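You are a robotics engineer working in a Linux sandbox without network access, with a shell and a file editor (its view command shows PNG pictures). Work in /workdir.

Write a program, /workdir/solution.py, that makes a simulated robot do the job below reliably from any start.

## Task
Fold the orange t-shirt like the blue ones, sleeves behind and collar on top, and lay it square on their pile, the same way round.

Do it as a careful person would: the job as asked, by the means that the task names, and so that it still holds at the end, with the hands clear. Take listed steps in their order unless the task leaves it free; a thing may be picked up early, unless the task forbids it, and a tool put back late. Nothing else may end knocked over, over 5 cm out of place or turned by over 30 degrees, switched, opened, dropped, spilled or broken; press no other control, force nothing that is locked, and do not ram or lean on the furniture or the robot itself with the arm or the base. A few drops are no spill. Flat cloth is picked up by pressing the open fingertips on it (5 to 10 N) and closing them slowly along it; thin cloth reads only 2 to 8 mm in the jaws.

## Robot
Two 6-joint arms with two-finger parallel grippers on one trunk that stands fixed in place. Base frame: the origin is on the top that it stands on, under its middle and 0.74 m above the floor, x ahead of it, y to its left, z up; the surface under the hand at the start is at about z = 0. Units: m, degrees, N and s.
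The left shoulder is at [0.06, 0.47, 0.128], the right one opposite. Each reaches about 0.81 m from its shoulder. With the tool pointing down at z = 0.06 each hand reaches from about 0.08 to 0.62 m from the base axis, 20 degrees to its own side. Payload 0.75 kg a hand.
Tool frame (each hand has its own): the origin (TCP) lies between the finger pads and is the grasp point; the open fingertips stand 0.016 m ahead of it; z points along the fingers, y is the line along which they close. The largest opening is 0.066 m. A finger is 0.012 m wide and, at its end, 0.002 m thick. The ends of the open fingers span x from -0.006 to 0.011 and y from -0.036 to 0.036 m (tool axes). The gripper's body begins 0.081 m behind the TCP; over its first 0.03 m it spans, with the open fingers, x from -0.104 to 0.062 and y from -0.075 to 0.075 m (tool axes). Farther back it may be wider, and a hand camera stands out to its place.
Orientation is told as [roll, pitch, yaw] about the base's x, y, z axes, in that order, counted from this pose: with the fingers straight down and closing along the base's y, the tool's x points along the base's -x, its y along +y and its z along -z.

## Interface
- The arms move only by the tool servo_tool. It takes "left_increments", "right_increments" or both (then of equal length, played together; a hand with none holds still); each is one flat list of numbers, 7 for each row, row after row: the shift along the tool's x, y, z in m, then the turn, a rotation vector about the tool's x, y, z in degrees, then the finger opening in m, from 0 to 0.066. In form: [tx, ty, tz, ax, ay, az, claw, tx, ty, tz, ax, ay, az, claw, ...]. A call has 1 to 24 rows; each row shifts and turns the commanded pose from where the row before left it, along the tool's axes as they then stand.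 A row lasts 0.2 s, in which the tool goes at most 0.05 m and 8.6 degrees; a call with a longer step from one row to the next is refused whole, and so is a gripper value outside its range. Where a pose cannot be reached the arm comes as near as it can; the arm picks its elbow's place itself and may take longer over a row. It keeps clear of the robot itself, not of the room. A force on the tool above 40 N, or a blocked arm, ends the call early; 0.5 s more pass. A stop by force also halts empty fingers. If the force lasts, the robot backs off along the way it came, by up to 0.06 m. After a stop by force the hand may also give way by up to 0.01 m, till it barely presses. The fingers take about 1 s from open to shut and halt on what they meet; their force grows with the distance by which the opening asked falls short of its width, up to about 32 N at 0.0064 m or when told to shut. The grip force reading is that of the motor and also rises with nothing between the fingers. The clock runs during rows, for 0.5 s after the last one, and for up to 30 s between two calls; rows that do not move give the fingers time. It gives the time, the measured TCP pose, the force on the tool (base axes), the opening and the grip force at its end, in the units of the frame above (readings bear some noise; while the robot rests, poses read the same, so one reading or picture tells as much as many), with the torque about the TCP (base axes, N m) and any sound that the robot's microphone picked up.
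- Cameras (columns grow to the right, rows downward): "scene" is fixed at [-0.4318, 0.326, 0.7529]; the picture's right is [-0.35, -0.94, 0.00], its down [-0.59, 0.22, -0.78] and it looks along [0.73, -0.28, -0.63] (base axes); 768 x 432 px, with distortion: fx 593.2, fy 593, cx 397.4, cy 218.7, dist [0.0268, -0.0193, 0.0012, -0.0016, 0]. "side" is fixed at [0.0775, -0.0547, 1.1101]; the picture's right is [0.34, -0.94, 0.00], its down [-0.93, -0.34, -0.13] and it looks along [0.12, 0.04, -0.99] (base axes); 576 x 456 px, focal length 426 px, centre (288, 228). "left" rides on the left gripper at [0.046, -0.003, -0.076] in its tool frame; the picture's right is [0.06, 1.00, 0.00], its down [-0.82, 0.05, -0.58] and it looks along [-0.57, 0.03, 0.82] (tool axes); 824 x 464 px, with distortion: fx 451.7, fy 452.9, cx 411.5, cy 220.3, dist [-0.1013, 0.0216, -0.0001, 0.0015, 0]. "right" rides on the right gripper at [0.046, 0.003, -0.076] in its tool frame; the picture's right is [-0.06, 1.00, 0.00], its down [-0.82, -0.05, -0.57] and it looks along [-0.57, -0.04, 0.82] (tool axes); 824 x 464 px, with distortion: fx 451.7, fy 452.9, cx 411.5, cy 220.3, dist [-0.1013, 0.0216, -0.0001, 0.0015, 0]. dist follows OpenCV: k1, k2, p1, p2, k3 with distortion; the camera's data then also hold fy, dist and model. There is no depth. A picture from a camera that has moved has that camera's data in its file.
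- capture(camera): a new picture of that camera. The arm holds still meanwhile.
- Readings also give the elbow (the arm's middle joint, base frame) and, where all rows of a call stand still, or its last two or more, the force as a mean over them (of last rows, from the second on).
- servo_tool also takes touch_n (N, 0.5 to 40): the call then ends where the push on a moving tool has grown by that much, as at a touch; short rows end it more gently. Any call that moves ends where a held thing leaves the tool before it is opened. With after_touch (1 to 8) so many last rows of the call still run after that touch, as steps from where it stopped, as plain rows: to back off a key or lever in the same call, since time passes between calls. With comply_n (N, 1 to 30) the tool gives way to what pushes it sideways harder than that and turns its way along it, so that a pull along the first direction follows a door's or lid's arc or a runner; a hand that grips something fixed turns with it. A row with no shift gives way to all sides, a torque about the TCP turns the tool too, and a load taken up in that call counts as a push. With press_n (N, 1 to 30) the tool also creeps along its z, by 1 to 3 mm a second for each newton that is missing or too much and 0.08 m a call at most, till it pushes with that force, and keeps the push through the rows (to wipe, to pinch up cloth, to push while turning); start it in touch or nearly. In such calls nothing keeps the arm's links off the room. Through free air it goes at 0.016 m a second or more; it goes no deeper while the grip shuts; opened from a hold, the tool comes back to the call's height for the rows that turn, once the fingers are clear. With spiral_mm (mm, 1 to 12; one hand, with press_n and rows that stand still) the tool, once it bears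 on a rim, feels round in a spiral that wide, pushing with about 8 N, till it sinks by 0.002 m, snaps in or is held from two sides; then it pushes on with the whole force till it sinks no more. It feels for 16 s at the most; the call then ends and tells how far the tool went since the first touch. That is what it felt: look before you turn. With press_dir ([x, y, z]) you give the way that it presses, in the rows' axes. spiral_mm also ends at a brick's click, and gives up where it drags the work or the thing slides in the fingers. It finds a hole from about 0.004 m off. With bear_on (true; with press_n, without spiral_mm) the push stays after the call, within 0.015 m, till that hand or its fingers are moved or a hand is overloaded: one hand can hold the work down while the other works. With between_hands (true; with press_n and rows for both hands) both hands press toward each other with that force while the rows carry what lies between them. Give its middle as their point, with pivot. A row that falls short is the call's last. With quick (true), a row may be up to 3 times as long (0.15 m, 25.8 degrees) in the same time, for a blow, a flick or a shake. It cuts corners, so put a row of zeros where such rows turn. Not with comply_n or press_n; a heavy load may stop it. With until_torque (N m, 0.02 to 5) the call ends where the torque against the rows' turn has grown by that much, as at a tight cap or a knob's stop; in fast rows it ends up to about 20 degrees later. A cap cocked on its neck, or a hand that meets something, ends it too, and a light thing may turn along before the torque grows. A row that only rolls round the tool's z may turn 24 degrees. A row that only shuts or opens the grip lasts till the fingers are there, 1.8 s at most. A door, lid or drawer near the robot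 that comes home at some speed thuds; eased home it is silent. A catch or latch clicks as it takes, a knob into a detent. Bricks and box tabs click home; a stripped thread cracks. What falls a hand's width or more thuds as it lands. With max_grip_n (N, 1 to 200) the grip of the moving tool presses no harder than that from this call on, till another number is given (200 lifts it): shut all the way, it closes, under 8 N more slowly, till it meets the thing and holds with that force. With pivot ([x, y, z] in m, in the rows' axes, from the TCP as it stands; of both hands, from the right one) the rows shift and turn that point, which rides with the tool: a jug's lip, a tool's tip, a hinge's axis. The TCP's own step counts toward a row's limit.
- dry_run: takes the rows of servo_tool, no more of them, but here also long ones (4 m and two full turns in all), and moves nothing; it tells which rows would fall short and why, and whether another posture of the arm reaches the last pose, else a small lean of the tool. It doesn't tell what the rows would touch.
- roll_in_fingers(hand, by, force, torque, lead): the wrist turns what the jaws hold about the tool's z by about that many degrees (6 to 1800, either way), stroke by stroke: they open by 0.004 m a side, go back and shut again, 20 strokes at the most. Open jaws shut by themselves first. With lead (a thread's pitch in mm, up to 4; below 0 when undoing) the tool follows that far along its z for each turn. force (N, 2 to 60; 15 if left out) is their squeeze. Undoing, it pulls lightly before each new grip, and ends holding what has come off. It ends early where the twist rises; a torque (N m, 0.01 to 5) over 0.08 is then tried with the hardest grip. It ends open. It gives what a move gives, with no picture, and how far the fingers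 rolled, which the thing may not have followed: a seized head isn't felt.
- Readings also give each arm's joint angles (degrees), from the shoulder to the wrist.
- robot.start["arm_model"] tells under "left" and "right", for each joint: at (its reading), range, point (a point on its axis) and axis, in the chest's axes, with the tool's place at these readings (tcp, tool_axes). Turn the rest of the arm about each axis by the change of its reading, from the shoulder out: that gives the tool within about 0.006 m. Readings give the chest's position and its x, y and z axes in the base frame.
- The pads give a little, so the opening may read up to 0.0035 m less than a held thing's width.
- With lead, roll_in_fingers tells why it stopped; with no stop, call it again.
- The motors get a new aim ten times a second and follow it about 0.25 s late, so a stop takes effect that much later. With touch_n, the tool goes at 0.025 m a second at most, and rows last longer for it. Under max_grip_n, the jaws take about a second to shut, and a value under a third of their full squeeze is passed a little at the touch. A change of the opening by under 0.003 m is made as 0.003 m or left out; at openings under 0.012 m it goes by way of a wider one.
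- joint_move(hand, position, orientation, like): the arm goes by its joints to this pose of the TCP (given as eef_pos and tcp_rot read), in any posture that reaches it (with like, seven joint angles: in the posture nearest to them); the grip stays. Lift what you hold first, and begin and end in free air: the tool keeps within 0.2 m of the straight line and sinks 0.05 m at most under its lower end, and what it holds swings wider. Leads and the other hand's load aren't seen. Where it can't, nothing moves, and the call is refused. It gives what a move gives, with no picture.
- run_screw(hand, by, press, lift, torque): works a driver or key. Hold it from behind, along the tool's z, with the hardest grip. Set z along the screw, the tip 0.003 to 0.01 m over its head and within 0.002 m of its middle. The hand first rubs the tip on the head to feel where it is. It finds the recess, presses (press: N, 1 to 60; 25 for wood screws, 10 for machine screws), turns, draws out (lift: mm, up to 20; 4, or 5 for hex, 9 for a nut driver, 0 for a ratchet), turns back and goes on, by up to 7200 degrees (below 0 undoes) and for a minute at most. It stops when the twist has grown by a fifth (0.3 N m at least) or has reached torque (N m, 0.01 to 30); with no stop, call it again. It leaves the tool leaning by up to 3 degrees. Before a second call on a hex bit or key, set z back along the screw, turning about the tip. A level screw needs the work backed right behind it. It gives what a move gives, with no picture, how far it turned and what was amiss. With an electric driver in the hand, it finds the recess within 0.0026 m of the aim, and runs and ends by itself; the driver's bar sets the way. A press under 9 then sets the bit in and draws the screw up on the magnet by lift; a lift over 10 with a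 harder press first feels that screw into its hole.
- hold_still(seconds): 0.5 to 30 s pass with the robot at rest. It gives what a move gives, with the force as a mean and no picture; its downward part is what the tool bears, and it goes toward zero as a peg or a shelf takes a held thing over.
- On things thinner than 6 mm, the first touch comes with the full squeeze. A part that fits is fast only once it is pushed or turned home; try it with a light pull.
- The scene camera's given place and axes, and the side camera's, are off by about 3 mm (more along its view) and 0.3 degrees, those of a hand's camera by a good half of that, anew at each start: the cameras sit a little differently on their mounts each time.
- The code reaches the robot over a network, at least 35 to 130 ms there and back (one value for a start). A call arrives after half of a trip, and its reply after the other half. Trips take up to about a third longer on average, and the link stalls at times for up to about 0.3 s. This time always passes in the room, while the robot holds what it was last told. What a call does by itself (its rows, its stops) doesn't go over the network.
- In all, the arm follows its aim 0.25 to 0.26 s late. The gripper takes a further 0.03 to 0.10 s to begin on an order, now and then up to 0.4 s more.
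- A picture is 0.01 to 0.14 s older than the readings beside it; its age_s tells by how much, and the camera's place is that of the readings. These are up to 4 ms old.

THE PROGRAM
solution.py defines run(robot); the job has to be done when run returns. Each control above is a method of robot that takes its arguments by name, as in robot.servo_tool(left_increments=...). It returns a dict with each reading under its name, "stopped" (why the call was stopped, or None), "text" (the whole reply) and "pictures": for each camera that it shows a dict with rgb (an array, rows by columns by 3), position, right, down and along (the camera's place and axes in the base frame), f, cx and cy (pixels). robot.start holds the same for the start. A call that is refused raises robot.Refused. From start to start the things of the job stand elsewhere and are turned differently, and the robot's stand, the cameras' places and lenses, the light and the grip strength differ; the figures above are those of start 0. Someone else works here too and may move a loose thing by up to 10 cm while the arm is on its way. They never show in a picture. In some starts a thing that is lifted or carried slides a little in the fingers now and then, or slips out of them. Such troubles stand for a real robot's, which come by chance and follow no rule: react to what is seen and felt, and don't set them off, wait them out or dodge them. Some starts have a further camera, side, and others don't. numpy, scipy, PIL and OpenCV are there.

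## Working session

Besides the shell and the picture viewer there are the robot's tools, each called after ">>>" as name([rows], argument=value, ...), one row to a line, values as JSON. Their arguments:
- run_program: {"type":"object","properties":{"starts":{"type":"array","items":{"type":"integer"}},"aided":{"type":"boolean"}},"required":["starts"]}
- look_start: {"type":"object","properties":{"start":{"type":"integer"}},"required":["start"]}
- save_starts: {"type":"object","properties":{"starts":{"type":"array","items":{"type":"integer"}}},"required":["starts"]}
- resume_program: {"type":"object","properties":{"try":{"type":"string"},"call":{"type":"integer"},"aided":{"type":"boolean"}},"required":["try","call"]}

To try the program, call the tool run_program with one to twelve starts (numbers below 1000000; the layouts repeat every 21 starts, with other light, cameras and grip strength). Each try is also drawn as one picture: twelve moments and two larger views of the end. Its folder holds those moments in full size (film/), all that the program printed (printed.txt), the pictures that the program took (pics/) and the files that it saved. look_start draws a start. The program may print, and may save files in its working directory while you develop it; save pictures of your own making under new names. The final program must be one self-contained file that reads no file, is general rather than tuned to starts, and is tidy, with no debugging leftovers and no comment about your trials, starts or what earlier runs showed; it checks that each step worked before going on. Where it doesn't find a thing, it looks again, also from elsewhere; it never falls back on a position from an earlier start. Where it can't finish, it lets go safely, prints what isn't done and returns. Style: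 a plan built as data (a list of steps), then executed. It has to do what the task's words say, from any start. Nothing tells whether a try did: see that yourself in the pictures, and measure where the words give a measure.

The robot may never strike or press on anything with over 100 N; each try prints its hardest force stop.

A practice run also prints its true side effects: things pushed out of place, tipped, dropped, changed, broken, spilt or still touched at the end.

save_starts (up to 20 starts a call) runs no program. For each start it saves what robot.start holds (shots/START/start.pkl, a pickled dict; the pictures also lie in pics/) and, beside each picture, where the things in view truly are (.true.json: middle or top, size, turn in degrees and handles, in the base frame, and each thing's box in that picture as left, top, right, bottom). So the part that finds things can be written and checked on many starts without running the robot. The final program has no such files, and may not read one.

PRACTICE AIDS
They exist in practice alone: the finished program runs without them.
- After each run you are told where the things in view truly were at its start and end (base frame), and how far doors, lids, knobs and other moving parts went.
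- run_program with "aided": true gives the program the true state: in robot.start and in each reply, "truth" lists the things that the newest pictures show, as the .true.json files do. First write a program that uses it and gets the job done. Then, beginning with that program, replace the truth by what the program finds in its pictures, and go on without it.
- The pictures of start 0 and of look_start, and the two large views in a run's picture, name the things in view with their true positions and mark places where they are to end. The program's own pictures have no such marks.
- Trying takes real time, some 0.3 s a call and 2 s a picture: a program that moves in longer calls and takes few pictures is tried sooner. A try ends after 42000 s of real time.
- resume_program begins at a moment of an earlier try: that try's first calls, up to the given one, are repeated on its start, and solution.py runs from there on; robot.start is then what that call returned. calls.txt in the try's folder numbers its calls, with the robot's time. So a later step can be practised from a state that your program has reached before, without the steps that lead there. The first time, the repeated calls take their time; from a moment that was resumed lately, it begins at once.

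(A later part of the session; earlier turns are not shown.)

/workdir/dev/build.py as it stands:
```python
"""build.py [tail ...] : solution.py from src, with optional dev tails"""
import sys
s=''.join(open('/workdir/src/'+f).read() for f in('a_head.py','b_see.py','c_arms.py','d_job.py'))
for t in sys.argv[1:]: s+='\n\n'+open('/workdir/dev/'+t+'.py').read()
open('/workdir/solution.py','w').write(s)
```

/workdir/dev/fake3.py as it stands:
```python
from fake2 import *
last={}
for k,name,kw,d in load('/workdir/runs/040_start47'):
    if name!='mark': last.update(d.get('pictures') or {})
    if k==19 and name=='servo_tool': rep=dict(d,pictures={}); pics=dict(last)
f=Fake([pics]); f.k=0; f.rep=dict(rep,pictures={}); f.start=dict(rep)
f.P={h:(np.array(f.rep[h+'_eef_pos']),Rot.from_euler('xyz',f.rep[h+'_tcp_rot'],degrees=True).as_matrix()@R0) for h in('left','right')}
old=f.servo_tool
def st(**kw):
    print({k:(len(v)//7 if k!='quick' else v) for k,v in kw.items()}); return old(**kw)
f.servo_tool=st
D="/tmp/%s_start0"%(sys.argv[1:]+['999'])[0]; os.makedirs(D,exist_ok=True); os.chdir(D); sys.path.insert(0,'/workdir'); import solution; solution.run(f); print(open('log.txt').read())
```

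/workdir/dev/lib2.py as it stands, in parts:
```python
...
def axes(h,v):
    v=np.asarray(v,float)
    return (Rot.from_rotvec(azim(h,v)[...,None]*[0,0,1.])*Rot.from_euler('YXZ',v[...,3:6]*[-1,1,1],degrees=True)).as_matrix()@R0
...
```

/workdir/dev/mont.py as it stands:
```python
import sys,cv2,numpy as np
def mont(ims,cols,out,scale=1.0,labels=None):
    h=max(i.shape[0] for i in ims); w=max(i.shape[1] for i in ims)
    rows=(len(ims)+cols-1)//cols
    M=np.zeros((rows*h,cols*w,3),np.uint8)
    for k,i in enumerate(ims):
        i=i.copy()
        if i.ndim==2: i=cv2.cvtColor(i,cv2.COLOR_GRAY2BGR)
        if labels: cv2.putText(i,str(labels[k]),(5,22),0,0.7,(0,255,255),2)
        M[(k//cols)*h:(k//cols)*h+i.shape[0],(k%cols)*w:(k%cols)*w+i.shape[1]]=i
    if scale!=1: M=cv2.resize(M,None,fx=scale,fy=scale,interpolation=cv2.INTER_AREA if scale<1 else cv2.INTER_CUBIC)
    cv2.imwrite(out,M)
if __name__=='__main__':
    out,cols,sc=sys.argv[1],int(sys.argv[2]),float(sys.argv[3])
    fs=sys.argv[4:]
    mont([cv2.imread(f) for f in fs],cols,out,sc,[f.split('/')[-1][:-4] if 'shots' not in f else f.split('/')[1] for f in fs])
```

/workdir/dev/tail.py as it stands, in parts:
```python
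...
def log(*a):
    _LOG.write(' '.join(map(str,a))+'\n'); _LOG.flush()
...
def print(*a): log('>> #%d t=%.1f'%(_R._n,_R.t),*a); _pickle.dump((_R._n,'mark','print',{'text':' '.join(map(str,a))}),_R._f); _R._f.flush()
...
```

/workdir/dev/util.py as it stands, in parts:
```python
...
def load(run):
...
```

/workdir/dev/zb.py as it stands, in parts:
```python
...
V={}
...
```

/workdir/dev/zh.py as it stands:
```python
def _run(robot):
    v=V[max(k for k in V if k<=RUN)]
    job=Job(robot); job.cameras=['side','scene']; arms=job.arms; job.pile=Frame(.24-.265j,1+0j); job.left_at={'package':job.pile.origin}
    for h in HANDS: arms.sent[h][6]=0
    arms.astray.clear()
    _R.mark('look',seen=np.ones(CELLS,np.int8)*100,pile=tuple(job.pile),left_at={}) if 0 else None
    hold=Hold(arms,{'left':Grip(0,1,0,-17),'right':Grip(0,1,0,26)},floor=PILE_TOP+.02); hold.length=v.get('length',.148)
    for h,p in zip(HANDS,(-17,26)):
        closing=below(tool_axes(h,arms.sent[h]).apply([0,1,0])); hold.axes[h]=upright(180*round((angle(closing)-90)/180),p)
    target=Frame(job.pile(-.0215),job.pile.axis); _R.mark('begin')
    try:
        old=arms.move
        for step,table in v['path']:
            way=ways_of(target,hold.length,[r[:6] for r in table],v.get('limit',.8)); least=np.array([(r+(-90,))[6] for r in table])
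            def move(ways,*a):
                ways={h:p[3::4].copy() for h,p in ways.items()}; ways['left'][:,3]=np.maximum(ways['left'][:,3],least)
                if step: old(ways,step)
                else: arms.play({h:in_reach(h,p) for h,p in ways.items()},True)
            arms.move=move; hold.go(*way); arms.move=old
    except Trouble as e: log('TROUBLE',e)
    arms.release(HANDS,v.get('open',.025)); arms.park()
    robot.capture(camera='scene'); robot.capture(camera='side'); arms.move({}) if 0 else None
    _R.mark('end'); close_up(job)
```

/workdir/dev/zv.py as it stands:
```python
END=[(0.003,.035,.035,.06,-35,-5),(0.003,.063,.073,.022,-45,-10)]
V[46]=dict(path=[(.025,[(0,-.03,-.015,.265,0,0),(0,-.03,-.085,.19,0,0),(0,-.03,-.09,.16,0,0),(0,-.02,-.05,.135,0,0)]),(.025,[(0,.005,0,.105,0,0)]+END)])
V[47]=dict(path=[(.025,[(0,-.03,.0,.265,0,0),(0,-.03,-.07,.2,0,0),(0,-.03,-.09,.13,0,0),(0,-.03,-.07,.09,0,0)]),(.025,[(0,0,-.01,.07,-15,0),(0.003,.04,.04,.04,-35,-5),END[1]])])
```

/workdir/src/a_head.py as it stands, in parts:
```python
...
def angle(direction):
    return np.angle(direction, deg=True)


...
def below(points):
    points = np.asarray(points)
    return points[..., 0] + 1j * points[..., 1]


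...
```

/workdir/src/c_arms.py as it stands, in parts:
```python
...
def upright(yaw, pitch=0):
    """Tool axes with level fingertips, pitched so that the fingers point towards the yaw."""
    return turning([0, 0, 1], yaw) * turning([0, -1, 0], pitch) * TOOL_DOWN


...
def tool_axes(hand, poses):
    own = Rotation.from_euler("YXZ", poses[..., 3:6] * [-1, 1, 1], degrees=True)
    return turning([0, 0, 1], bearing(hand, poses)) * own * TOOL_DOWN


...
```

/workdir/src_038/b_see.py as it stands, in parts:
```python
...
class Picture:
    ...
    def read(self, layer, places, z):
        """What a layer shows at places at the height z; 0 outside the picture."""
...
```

View /workdir/view/b.png

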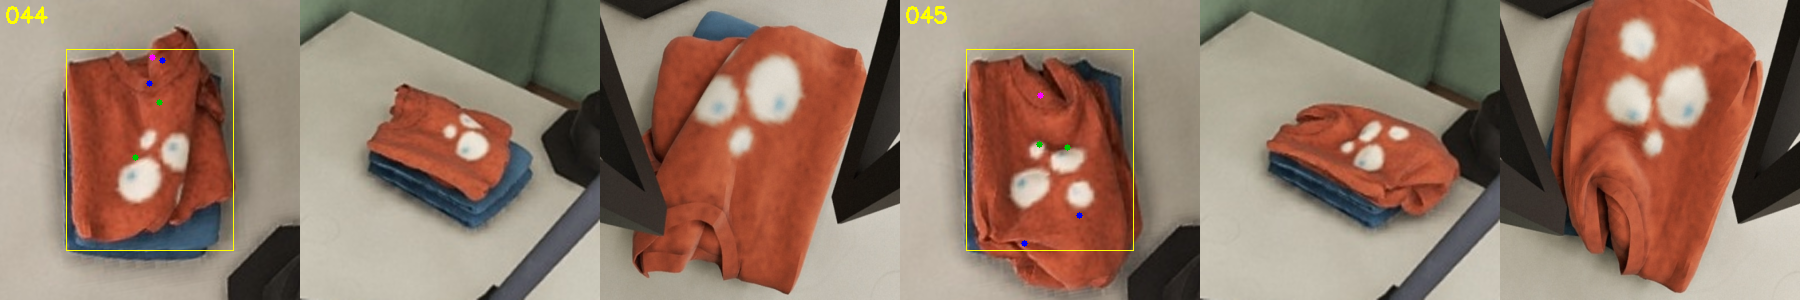

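```bash
cd /workdir; cut -c1-400 runs/046_start47/log.txt | head -8; cd dev; python3 - <<'E'
from util import *
for r in('046','047','042','044'):
    for n,name,kw,d in load('/workdir/runs/%s_start47'%r):
        if name!='mark' and 'left_eef_pos' in d and (r!='044' or 17<=n<=20) and (r=='044' or n<6): print(r,n,name,d['left_eef_pos'],d['left_tcp_rot'],[v for k,v in d.items() if 'left_joint' in k],d['left_elbow'])
m=pickle.load(open('/workdir/shots/7/start.pkl','rb'))['arm_model']['left']
print(m)
E
```

```text
#0 t=225.4 real=222 begin top 0.38 open 0.11
  !! #1 servo_tool: left hand out of reach, approached as far as the arm can: row 13 (row 13: joint 4, 6 at its end (1 is at the shoulder); short by 0.004 m and 7.0 degrees)
  !! #2 servo_tool: left hand out of reach, approached as far as the arm can: row 2 (row 2: joint 4, 6 at its end (1 is at the shoulder); short by 0.019 m and 5.0 degrees)
TROUBLE a place was out of reach
Traceback (most recent call last):
  File "<string>", line 66, in run
  File "solution.py", line 1221, in _run
    arms.release(HANDS,v.get('open',.025)); arms.park()
046 0 start [0.2995, -0.2249, 0.351] [-91.9, -0.8, 2.2] [[64.9, 43.5, 0.0, 39.0, 77.5, 23.5, 13.6]] [0.1659, 0.2439, 0.3049]
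046 1 servo_tool [0.2828, -0.2472, 0.3407] [177.7, -81.6, 109.0] [[72.6, 44.8, 0.0, 42.7, 173.4, 5.9, -173.7]] [0.1361, 0.2283, 0.2991]
046 2 servo_tool [0.2766, -0.2491, 0.3402] [164.0, -81.2, 122.4] [[73.0, 44.8, 0.0, 43.0, 173.6, 6.2, -176.1]] [0.1341, 0.2271, 0.2989]
046 3 servo_tool [0.2823, -0.2473, 0.3397] [164.3, -81.3, 122.5] [[72.6, 44.8, 0.0, 43.0, 173.6, 6.2, -176.0]] [0.136, 0.2279, 0.2991]
047 0 start [0.2995, -0.2249, 0.351] [-91.9, -0.8, 2.2] [[64.9, 43.5, 0.0, 39.0, 77.5, 23.5, 13.6]] [0.1659, 0.2439, 0.3049]
047 1 servo_tool [0.2818, -0.2479, 0.3406] [164.7, -81.2, 122.1] [[72.7, 44.9, 0.0, 42.6, 173.6, 6.0, -175.9]] [0.1361, 0.2273, 0.2981]
047 2 servo_tool [0.2794, -0.2491, 0.3392] [163.3, -81.3, 123.3] [[72.8, 45.1, 0.0, 42.6, 173.4, 6.0, -175.9]] [0.1351, 0.2271, 0.2979]
047 3 servo_tool [0.2927, -0.2452, 0.3377] [167.2, -81.6, 120.5] [[71.8, 45.2, 0.0, 42.5, 173.5, 5.9, -175.4]] [0.14, 0.2279, 0.2971]
042 0 start [0.3096, -0.155, 0.3669] [-66.7, -19.2, -3.4] [[61.9, 33.4, 0.0, 38.1, 30.6, 46.6, 37.9]] [0.1609, 0.2809, 0.3459]
042 1 servo_tool [0.2975, -0.2213, 0.3666] [-91.1, -0.7, 1.7] [[64.8, 43.3, 0.0, 35.7, 68.8, 25.4, 23.0]] [0.1661, 0.2453, 0.3061]
042 3 servo_tool [0.2965, -0.2571, 0.1516] [-70.5, -0.3, 0.1] [[66.3, 59.3, 0.0, 33.0, 51.4, 28.7, 33.7]] [0.1761, 0.2061, 0.2299]
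042 5 servo_tool [0.2975, -0.1996, 0.089] [-46.1, 1.5, -6.2] [[64.0, 58.2, 0.0, 33.3, 30.5, 51.8, 47.3]] [0.185, 0.2131, 0.236]
044 17 servo_tool [0.2521, 0.28, 0.0312] [1.8, 17.2, 41.8] [[32.8, 1.4, 0.0, 131.6, 19.8, 55.2, 61.7]] [0.116, 0.4339, 0.4261]
044 18 servo_tool [0.2997, -0.2249, 0.3509] [-91.9, -0.8, 2.2] [[64.9, 43.5, 0.0, 39.0, 77.5, 23.5, 13.6]] [0.1659, 0.244, 0.3048]
044 20 servo_tool [0.3004, -0.1926, 0.0782] [-45.0, 0.6, -6.8] [[63.7, 56.8, 0.0, 37.6, 30.8, 50.2, 44.6]] [0.186, 0.2161, 0.2431]
{'at': [4.82, -6.74, 0.0, 84.98, -0.04, 102.87, 4.75], 'range': [[-175.0, 175.0], [-104.0, 70.0], [0.0, 0.0], [2.0, 178.0], [-175.0, 175.0], [-105.0, 126.0], [-175.0, 175.0]], 'point': [[0.06, 0.47, -0.048], [0.06, 0.47, 0.0], [0.06, 0.47, 0.0], [0.0839, 0.468, 0.305], [0.279, 0.4516, 0.3457], [0.3765, 0.4433, 0.3661], [0.3745, 0.4436, 0.2614]], 'axis': [[0.0, 0.0, -1.0], [0.084, 0.9965, 0.0], [0.0, 0.0, 0.0], [0.084, 0.9965, 0.0], [-0.9756, 0.0822, -0.2038], [0.0838, 0.9965, 0.0006], [0.0192, -0.0023, 0.9998]], 'slides': [False, False, False, False, False, False, False], 'tcp': [0.3728, 0.4438, 0.1664], 'tool_axes': [[-0.9998, 0.0002, 0.0184], [0.0003, 1.0, 0.0023], [-0.0184, 0.0023, -0.9998]]}
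```

```bash
cd /workdir; python3 - <<'E'
s=open('dev/zh.py').read()
s=s.replace("closing=below(tool_axes(h,arms.sent[h]).apply([0,1,0])); hold.axes[h]=upright(180*round((angle(closing)-90)/180),p)","hold.axes[h]=upright(0,p)")
s=s.replace("    except Trouble as e: log('TROUBLE',e)","    except Trouble as e: log('TROUBLE',e); arms.move=old")
open('dev/zh.py','w').write(s)
s=open('dev/fake3.py').read().replace('040_start47','044_start47').replace('k==19','k==18'); open('dev/fake3.py','w').write(s)
E
sed -i 's/V\[47\]/V[49]/; s/V\[46\]/V[48]/' dev/zv.py; python3 dev/build.py tail zb zh zv; python3 dev/fake3.py 048 | grep -E 'hold|Error|incre'
```

```text
{'left_increments': 12, 'right_increments': 12, 'quick': False}
{'left_increments': 9, 'right_increments': 9, 'quick': False}
{'left_increments': 1, 'right_increments': 1, 'quick': False}
{'left_increments': 4, 'right_increments': 4, 'quick': False}
{'left_increments': 11, 'right_increments': 11, 'quick': True}
{'right_increments': 16, 'quick': True}
    hold #1 t=228.3 left [ 0.292 -0.285  0.177] [ 91. -17.  90.] err [0. 0. 0.] F [0, 0, 0] op 0.003 30
    hold #1 t=228.3 right [ 0.148 -0.315  0.177] [ 18. -19. -46.] err [-0.  0.  0.] F [0, 0, 0] op 0.003 30
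    hold #3 t=230.6 left [ 0.295 -0.202  0.064] [ 42. -19.  73.] err [0. 0. 0.] F [0, 0, 0] op 0.003 30
    hold #3 t=230.6 right [ 0.148 -0.192  0.064] [ -3. -28. -75.] err [-0.  0. -0.] F [0, 0, 0] op 0.003 30
```

>>> resume_program(try="044_start47", call=158, aided=true)

```text
start 47: the program ran to its end; ended at 241 s after 11 calls; force stops 0; side effects: none; picture: runs/048_start47/film.png
truly, at the start (base frame, m): orange t-shirt middle [0.237, 0.173, 0.028], its own corners (two of the hem, then the upper outer ends) [[0.193, 0.146, 0.002], [0.218, 0.202, 0.002], [0.182, 0.226, 0.01], [0.246, 0.104, 0.001]], the middle of its top edge [0.298, 0.187, 0.016], 20% lying open; folded blue t-shirt middle [0.24, -0.265, 0.031], turned -90.0 degrees; folded blue t-shirt middle [0.239, -0.263, 0.01], turned -92.0 degrees; shallow washing basket middle [0.48, 0.65, 0.03], turned -90.0 degrees
truly, at the end (base frame, m): orange t-shirt middle [0.249, -0.258, 0.06], its own corners (two of the hem, then the upper outer ends) [[0.319, -0.257, 0.053], [0.347, -0.264, 0.043], [0.28, -0.273, 0.042], [0.241, -0.269, 0.054]], the middle of its top edge [0.35, -0.278, 0.053], 25% lying open; folded blue t-shirt middle [0.24, -0.265, 0.031], turned -90.0 degrees; folded blue t-shirt middle [0.239, -0.263, 0.01], turned -92.0 degrees; shallow washing basket middle [0.48, 0.65, 0.03], turned -90.0 degrees
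```

>>> resume_program(try="044_start47", call=158, aided=true)

```text
start 47: the program ran to its end; ended at 246 s after 11 calls; force stops 0; side effects: none; picture: runs/049_start47/film.png
truly, at the start (base frame, m): orange t-shirt middle [0.237, 0.173, 0.028], its own corners (two of the hem, then the upper outer ends) [[0.193, 0.146, 0.002], [0.218, 0.202, 0.002], [0.182, 0.226, 0.01], [0.246, 0.104, 0.001]], the middle of its top edge [0.298, 0.187, 0.016], 20% lying open; folded blue t-shirt middle [0.24, -0.265, 0.031], turned -90.0 degrees; folded blue t-shirt middle [0.239, -0.263, 0.01], turned -92.0 degrees; shallow washing basket middle [0.48, 0.65, 0.03], turned -90.0 degrees
truly, at the end (base frame, m): orange t-shirt middle [0.249, -0.269, 0.058], its own corners (two of the hem, then the upper outer ends) [[0.314, -0.263, 0.067], [0.352, -0.302, 0.043], [0.281, -0.275, 0.042], [0.239, -0.266, 0.058]], the middle of its top edge [0.338, -0.284, 0.071], 27% lying open; folded blue t-shirt middle [0.24, -0.265, 0.031], turned -90.0 degrees; folded blue t-shirt middle [0.239, -0.263, 0.01], turned -92.0 degrees; shallow washing basket middle [0.48, 0.65, 0.03], turned -90.0 degrees
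```

```bash
cd /workdir; grep -hE 'hold|!!|TROU' runs/04[89]_start47/log.txt | cut -c1-130; cd dev; python3 zq.py /workdir/view/b.png 048 049
```

```text
    hold #1 t=228.5 left [ 0.293 -0.292  0.178] [ 91. -17.  90.] err [ 1. -7.  1.] F [4.1, -15.9, -9.4] op 0.0042 32.7
    hold #1 t=228.5 right [ 0.145 -0.317  0.181] [ 18. -19. -47.] err [-3. -2.  4.] F [4.1, -1.3, 3.0] op 0.0046 20.1
    hold #3 t=231.6 left [ 0.298 -0.207  0.08 ] [ 42. -19.  74.] err [ 3. -5. 16.] F [-13.4, 22.8, -0.9] op 0.0042 33.2
    hold #3 t=231.6 right [ 0.146 -0.195  0.07 ] [ -3. -27. -75.] err [-2. -3.  6.] F [1.0, -8.2, 0.2] op 0.0042 33.3
    hold #1 t=228.8 left [ 0.294 -0.3    0.156] [ 93. -17.  90.] err [ 2. -5. 24.] F [-1.1, -1.9, 0.6] op 0.0042 32.7
    hold #1 t=228.8 right [ 0.148 -0.335  0.137] [ 21. -16. -38.] err [-2. -0.  5.] F [4.2, -1.6, 5.0] op 0.0046 20.0
    hold #3 t=231.9 left [ 0.297 -0.205  0.063] [ 41. -19.  74.] err [ 1. -3. -1.] F [-5.3, 7.5, -4.4] op 0.0042 33.2
    hold #3 t=231.9 right [ 0.146 -0.195  0.07 ] [ -3. -27. -74.] err [-2. -3.  6.] F [1.1, -8.4, -0.6] op 0.0042 33.3
048 top 0.092 open 0.25 neck [110. -13.] b [[96, 99, 101, 101, 94], [-78, -68, -76, -71, -35]] a [[110, 115, 112, 112, 118], [-89, -90, -92, -80, -45]]
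049 top 0.099 open 0.27 neck [ 98. -19.] b [[92, 93, 96, 95, 93], [-92, -103, -105, -109, -48]] a [[105, 112, 107, 117, 122], [-97, -96, -93, -85, -67]]
```

View /workdir/view/b.png

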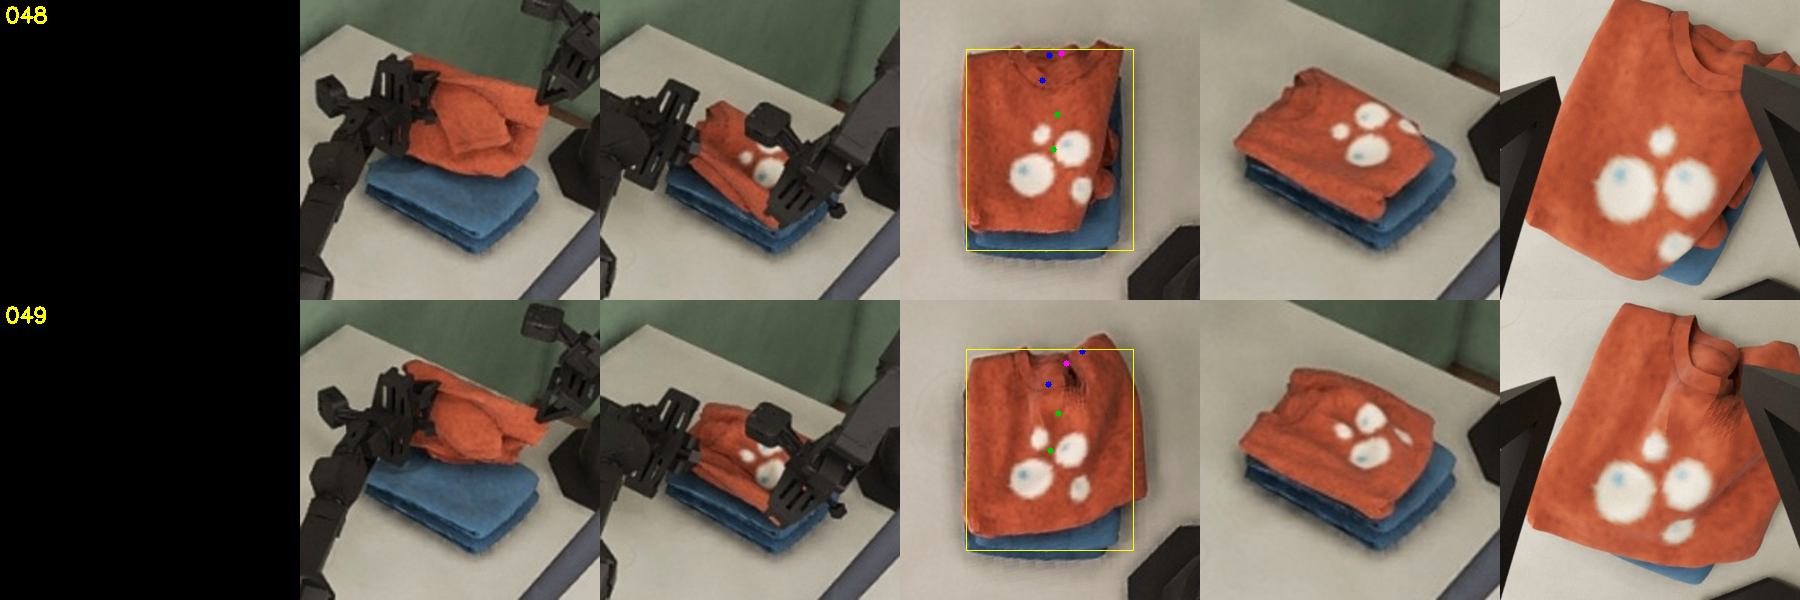

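```bash
cd /workdir/dev; python3 - <<'E'
from util import *
for r in('049_start47','038_start36','038_start34'):
    seen=[]
    for n,name,kw,d in load('/workdir/runs/'+r):
        if name=='mark' and (kw=='end' or kw=='look' and 'package' in d['left_at']): print(r,n,d['truth_now']); print(d['pile_now']); break
E
cat ../runs/049_start47/printed.txt | tail -5; cat ../shots/7/pics/000_side.true.json | head -c 1500
```

```text
049_start47 9 {'name': 'orange t-shirt', 'centre': [0.249, -0.269, 0.058], 'corners': [[0.187, -0.379, 0.042], [0.362, -0.331, 0.056], [0.341, -0.18, 0.052], [0.143, -0.179, 0.067]], 'top_z': 0.099, 'own_corners': [[0.314, -0.263, 0.067], [0.352, -0.302, 0.043], [0.281, -0.275, 0.042], [0.239, -0.266, 0.058]], 'lies_open': 0.27, 'neck': [0.338, -0.284, 0.071]}
{'name': 'folded blue t-shirt', 'centre': [0.24, -0.265, 0.031], 'size': [0.189, 0.229, 0.021], 'yaw': -90.0, 'tilt': 0, 'foot_top_z': [0.021, 0.042]}
038_start36 162 {'name': 'orange t-shirt', 'centre': [0.156, -0.24, 0.057], 'corners': [[0.066, -0.307, 0.056], [0.276, -0.316, 0.057], [0.253, -0.149, 0.043], [0.045, -0.162, 0.062]], 'top_z': 0.083, 'own_corners': [[0.246, -0.204, 0.05], [0.251, -0.235, 0.043], [0.231, -0.223, 0.043], [0.166, -0.257, 0.066]], 'lies_open': 0.27, 'neck': [0.262, -0.229, 0.047]}
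{'name': 'folded blue t-shirt', 'centre': [0.165, -0.236, 0.031], 'size': [0.189, 0.229, 0.021], 'yaw': -86.0, 'tilt': 0, 'foot_top_z': [0.021, 0.042]}
038_start34 183 {'name': 'orange t-shirt', 'centre': [0.183, -0.203, 0.054], 'corners': [[0.245, -0.337, 0.053], [0.306, -0.166, 0.061], [0.128, -0.075, 0.066], [0.065, -0.233, 0.053]], 'top_z': 0.076, 'own_corners': [[0.268, -0.231, 0.043], [0.268, -0.291, 0.042], [0.252, -0.208, 0.043], [0.163, -0.236, 0.059]], 'lies_open': 0.27, 'neck': [0.278, -0.235, 0.062]}
{'name': 'folded blue t-shirt', 'centre': [0.179, -0.214, 0.031], 'size': [0.189, 0.229, 0.021], 'yaw': -117.0, 'tilt': 0, 'foot_top_z': [0.021, 0.042]}
{"time_s": 0.0, "things": [{"name": "orange t-shirt", "centre": [0.158, 0.177, 0.028], "corners": [[0.176, 0.067, 0.012], [0.261, 0.133, 0.001], [0.135, 0.291, 0.023], [0.061, 0.198, 0.007]], "top_z": 0.071, "own_corners": [[0.121, 0.141, 0.002], [0.133, 0.201, 0.002], [0.092, 0.215, 0.01], [0.183, 0.112, 0.001]], "lies_open": 0.2, "neck": [0.214, 0.205, 0.015], "box": [164, 229, 263, 312]}, {"name": "shallow washing basket", "centre": [0.48, 0.65, 0.03], "size": [0.27, 0.22, 0.06], "yaw": -90.0, "tilt": 0, "foot_top_z": [0.0, 0.06], "box": [0, 96, 86, 187]}, {"name": "folded blue t-shirt", "centre": [0.24, -0.138, 0.031], "size": [0.189, 0.229, 0.021], "yaw": -64.0, "tilt": 0, "foot_top_z": [0.021, 0.042], "box": [299, 188, 402, 290]}, {"name": "folded blue t-shirt", "centre": [0.237, -0.138, 0.01], "size": [0.189, 0.229, 0.021], "yaw": -66.0, "tilt": 0, "foot_top_z": [-0.002, 0.022], "box": [299, 223, 399, 294]}]}
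```

```bash
cd /workdir; cat >> dev/zv.py <<'E'
V[50]=dict(path=[(.025,[(-.012,-.03,.0,.265,0,0),(-.012,-.03,-.07,.2,0,0),(-.012,-.03,-.095,.135,0,0),(-.012,-.03,-.075,.11,0,0)]),(.025,[(-.01,.0,-.01,.09,-15,0),(-.005,.045,.045,.05,-35,-5),(-.003,.073,.083,.022,-45,-10)])])
V[51]=dict(path=[(.025,[(-.012,-.01,.01,.265,0,0),(-.012,-.03,-.055,.2,0,0),(-.012,-.03,-.075,.13,0,0),(-.012,-.03,-.06,.08,0,0)]),(.025,[(-.01,.0,-.01,.06,-15,0),(-.005,.045,.045,.035,-35,-5),(-.003,.078,.088,.02,-45,-10)])])
E
python3 dev/build.py tail zb zh zv
```

```text
(no output)
```

>>> resume_program(try="044_start47", call=158, aided=true)

```text
start 47: the program ran to its end; ended at 241 s after 11 calls; force stops 0; side effects: none; picture: runs/050_start47/film.png
truly, at the start (base frame, m): orange t-shirt middle [0.237, 0.173, 0.028], its own corners (two of the hem, then the upper outer ends) [[0.193, 0.146, 0.002], [0.218, 0.202, 0.002], [0.182, 0.226, 0.01], [0.246, 0.104, 0.001]], the middle of its top edge [0.298, 0.187, 0.016], 20% lying open; folded blue t-shirt middle [0.24, -0.265, 0.031], turned -90.0 degrees; folded blue t-shirt middle [0.239, -0.263, 0.01], turned -92.0 degrees; shallow washing basket middle [0.48, 0.65, 0.03], turned -90.0 degrees
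truly, at the end (base frame, m): orange t-shirt middle [0.238, -0.26, 0.058], its own corners (two of the hem, then the upper outer ends) [[0.311, -0.257, 0.048], [0.332, -0.296, 0.043], [0.28, -0.275, 0.042], [0.242, -0.279, 0.057]], the middle of its top edge [0.341, -0.273, 0.051], 26% lying open; folded blue t-shirt middle [0.24, -0.265, 0.031], turned -90.0 degrees; folded blue t-shirt middle [0.239, -0.263, 0.01], turned -92.0 degrees; shallow washing basket middle [0.48, 0.65, 0.03], turned -90.0 degrees
```

>>> resume_program(try="044_start47", call=158, aided=true)

```text
start 47: the program ran to its end; ended at 241 s after 11 calls; force stops 0; side effects: none; picture: runs/051_start47/film.png
truly, at the start (base frame, m): orange t-shirt middle [0.237, 0.173, 0.028], its own corners (two of the hem, then the upper outer ends) [[0.193, 0.146, 0.002], [0.218, 0.202, 0.002], [0.182, 0.226, 0.01], [0.246, 0.104, 0.001]], the middle of its top edge [0.298, 0.187, 0.016], 20% lying open; folded blue t-shirt middle [0.24, -0.265, 0.031], turned -90.0 degrees; folded blue t-shirt middle [0.239, -0.263, 0.01], turned -92.0 degrees; shallow washing basket middle [0.48, 0.65, 0.03], turned -90.0 degrees
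truly, at the end (base frame, m): orange t-shirt middle [0.238, -0.254, 0.058], its own corners (two of the hem, then the upper outer ends) [[0.303, -0.265, 0.052], [0.337, -0.285, 0.043], [0.279, -0.275, 0.042], [0.249, -0.253, 0.062]], the middle of its top edge [0.337, -0.272, 0.053], 27% lying open; folded blue t-shirt middle [0.24, -0.265, 0.031], turned -90.0 degrees; folded blue t-shirt middle [0.239, -0.263, 0.01], turned -92.0 degrees; shallow washing basket middle [0.48, 0.65, 0.03], turned -90.0 degrees
```

```bash
cd /workdir; grep -hE 'hold|!!|TROU' runs/05[01]_start47/log.txt | cut -c1-130; cd dev; python3 zq.py /workdir/view/b.png 050 051
```

```text
    hold #1 t=228.5 left [ 0.283 -0.301  0.175] [ 94. -17.  90.] err [ 3. -6. 23.] F [-2.5, 3.1, 3.7] op 0.0042 32.7
    hold #1 t=228.5 right [ 0.137 -0.34   0.157] [ 21. -16. -39.] err [-2. -0.  5.] F [4.4, -1.5, 4.8] op 0.0046 20.0
    hold #3 t=231.1 left [ 0.291 -0.199  0.076] [ 40. -20.  73.] err [ 2. -7. 12.] F [4.4, -11.9, 1.6] op 0.0042 33.2
    hold #3 t=231.1 right [ 0.14  -0.185  0.071] [ -4. -28. -76.] err [-2. -3.  7.] F [1.4, -8.4, -0.4] op 0.0042 33.3
    hold #1 t=228.6 left [ 0.284 -0.301  0.148] [ 92. -16.  90.] err [ 3. -6. 25.] F [-1.5, 0.1, 2.7] op 0.0042 32.7
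    hold #1 t=228.6 right [ 0.134 -0.325  0.128] [ 18. -20. -48.] err [-2. -0.  6.] F [4.3, -0.5, 4.7] op 0.0046 20.1
    hold #3 t=231.2 left [ 0.291 -0.191  0.063] [ 37. -21.  73.] err [ 1. -4.  1.] F [-6.0, 8.4, -4.1] op 0.004 33.2
    hold #3 t=231.2 right [ 0.139 -0.18   0.068] [ -4. -27. -77.] err [-2. -3.  6.] F [0.8, -8.5, -0.7] op 0.0046 20.2
050 top 0.09 open 0.26 neck [101.  -8.] b [[101, 102, 101, 102, 101], [-94, -90, -80, -72, -46]] a [[102, 105, 103, 99, 109], [-101, -101, -102, -95, -57]]
051 top 0.094 open 0.27 neck [97. -7.] b [[103, 105, 104, 107, 110], [-90, -90, -89, -87, -42]] a [[101, 98, 97, 117, 99], [-104, -103, -89, -79, -76]]
```

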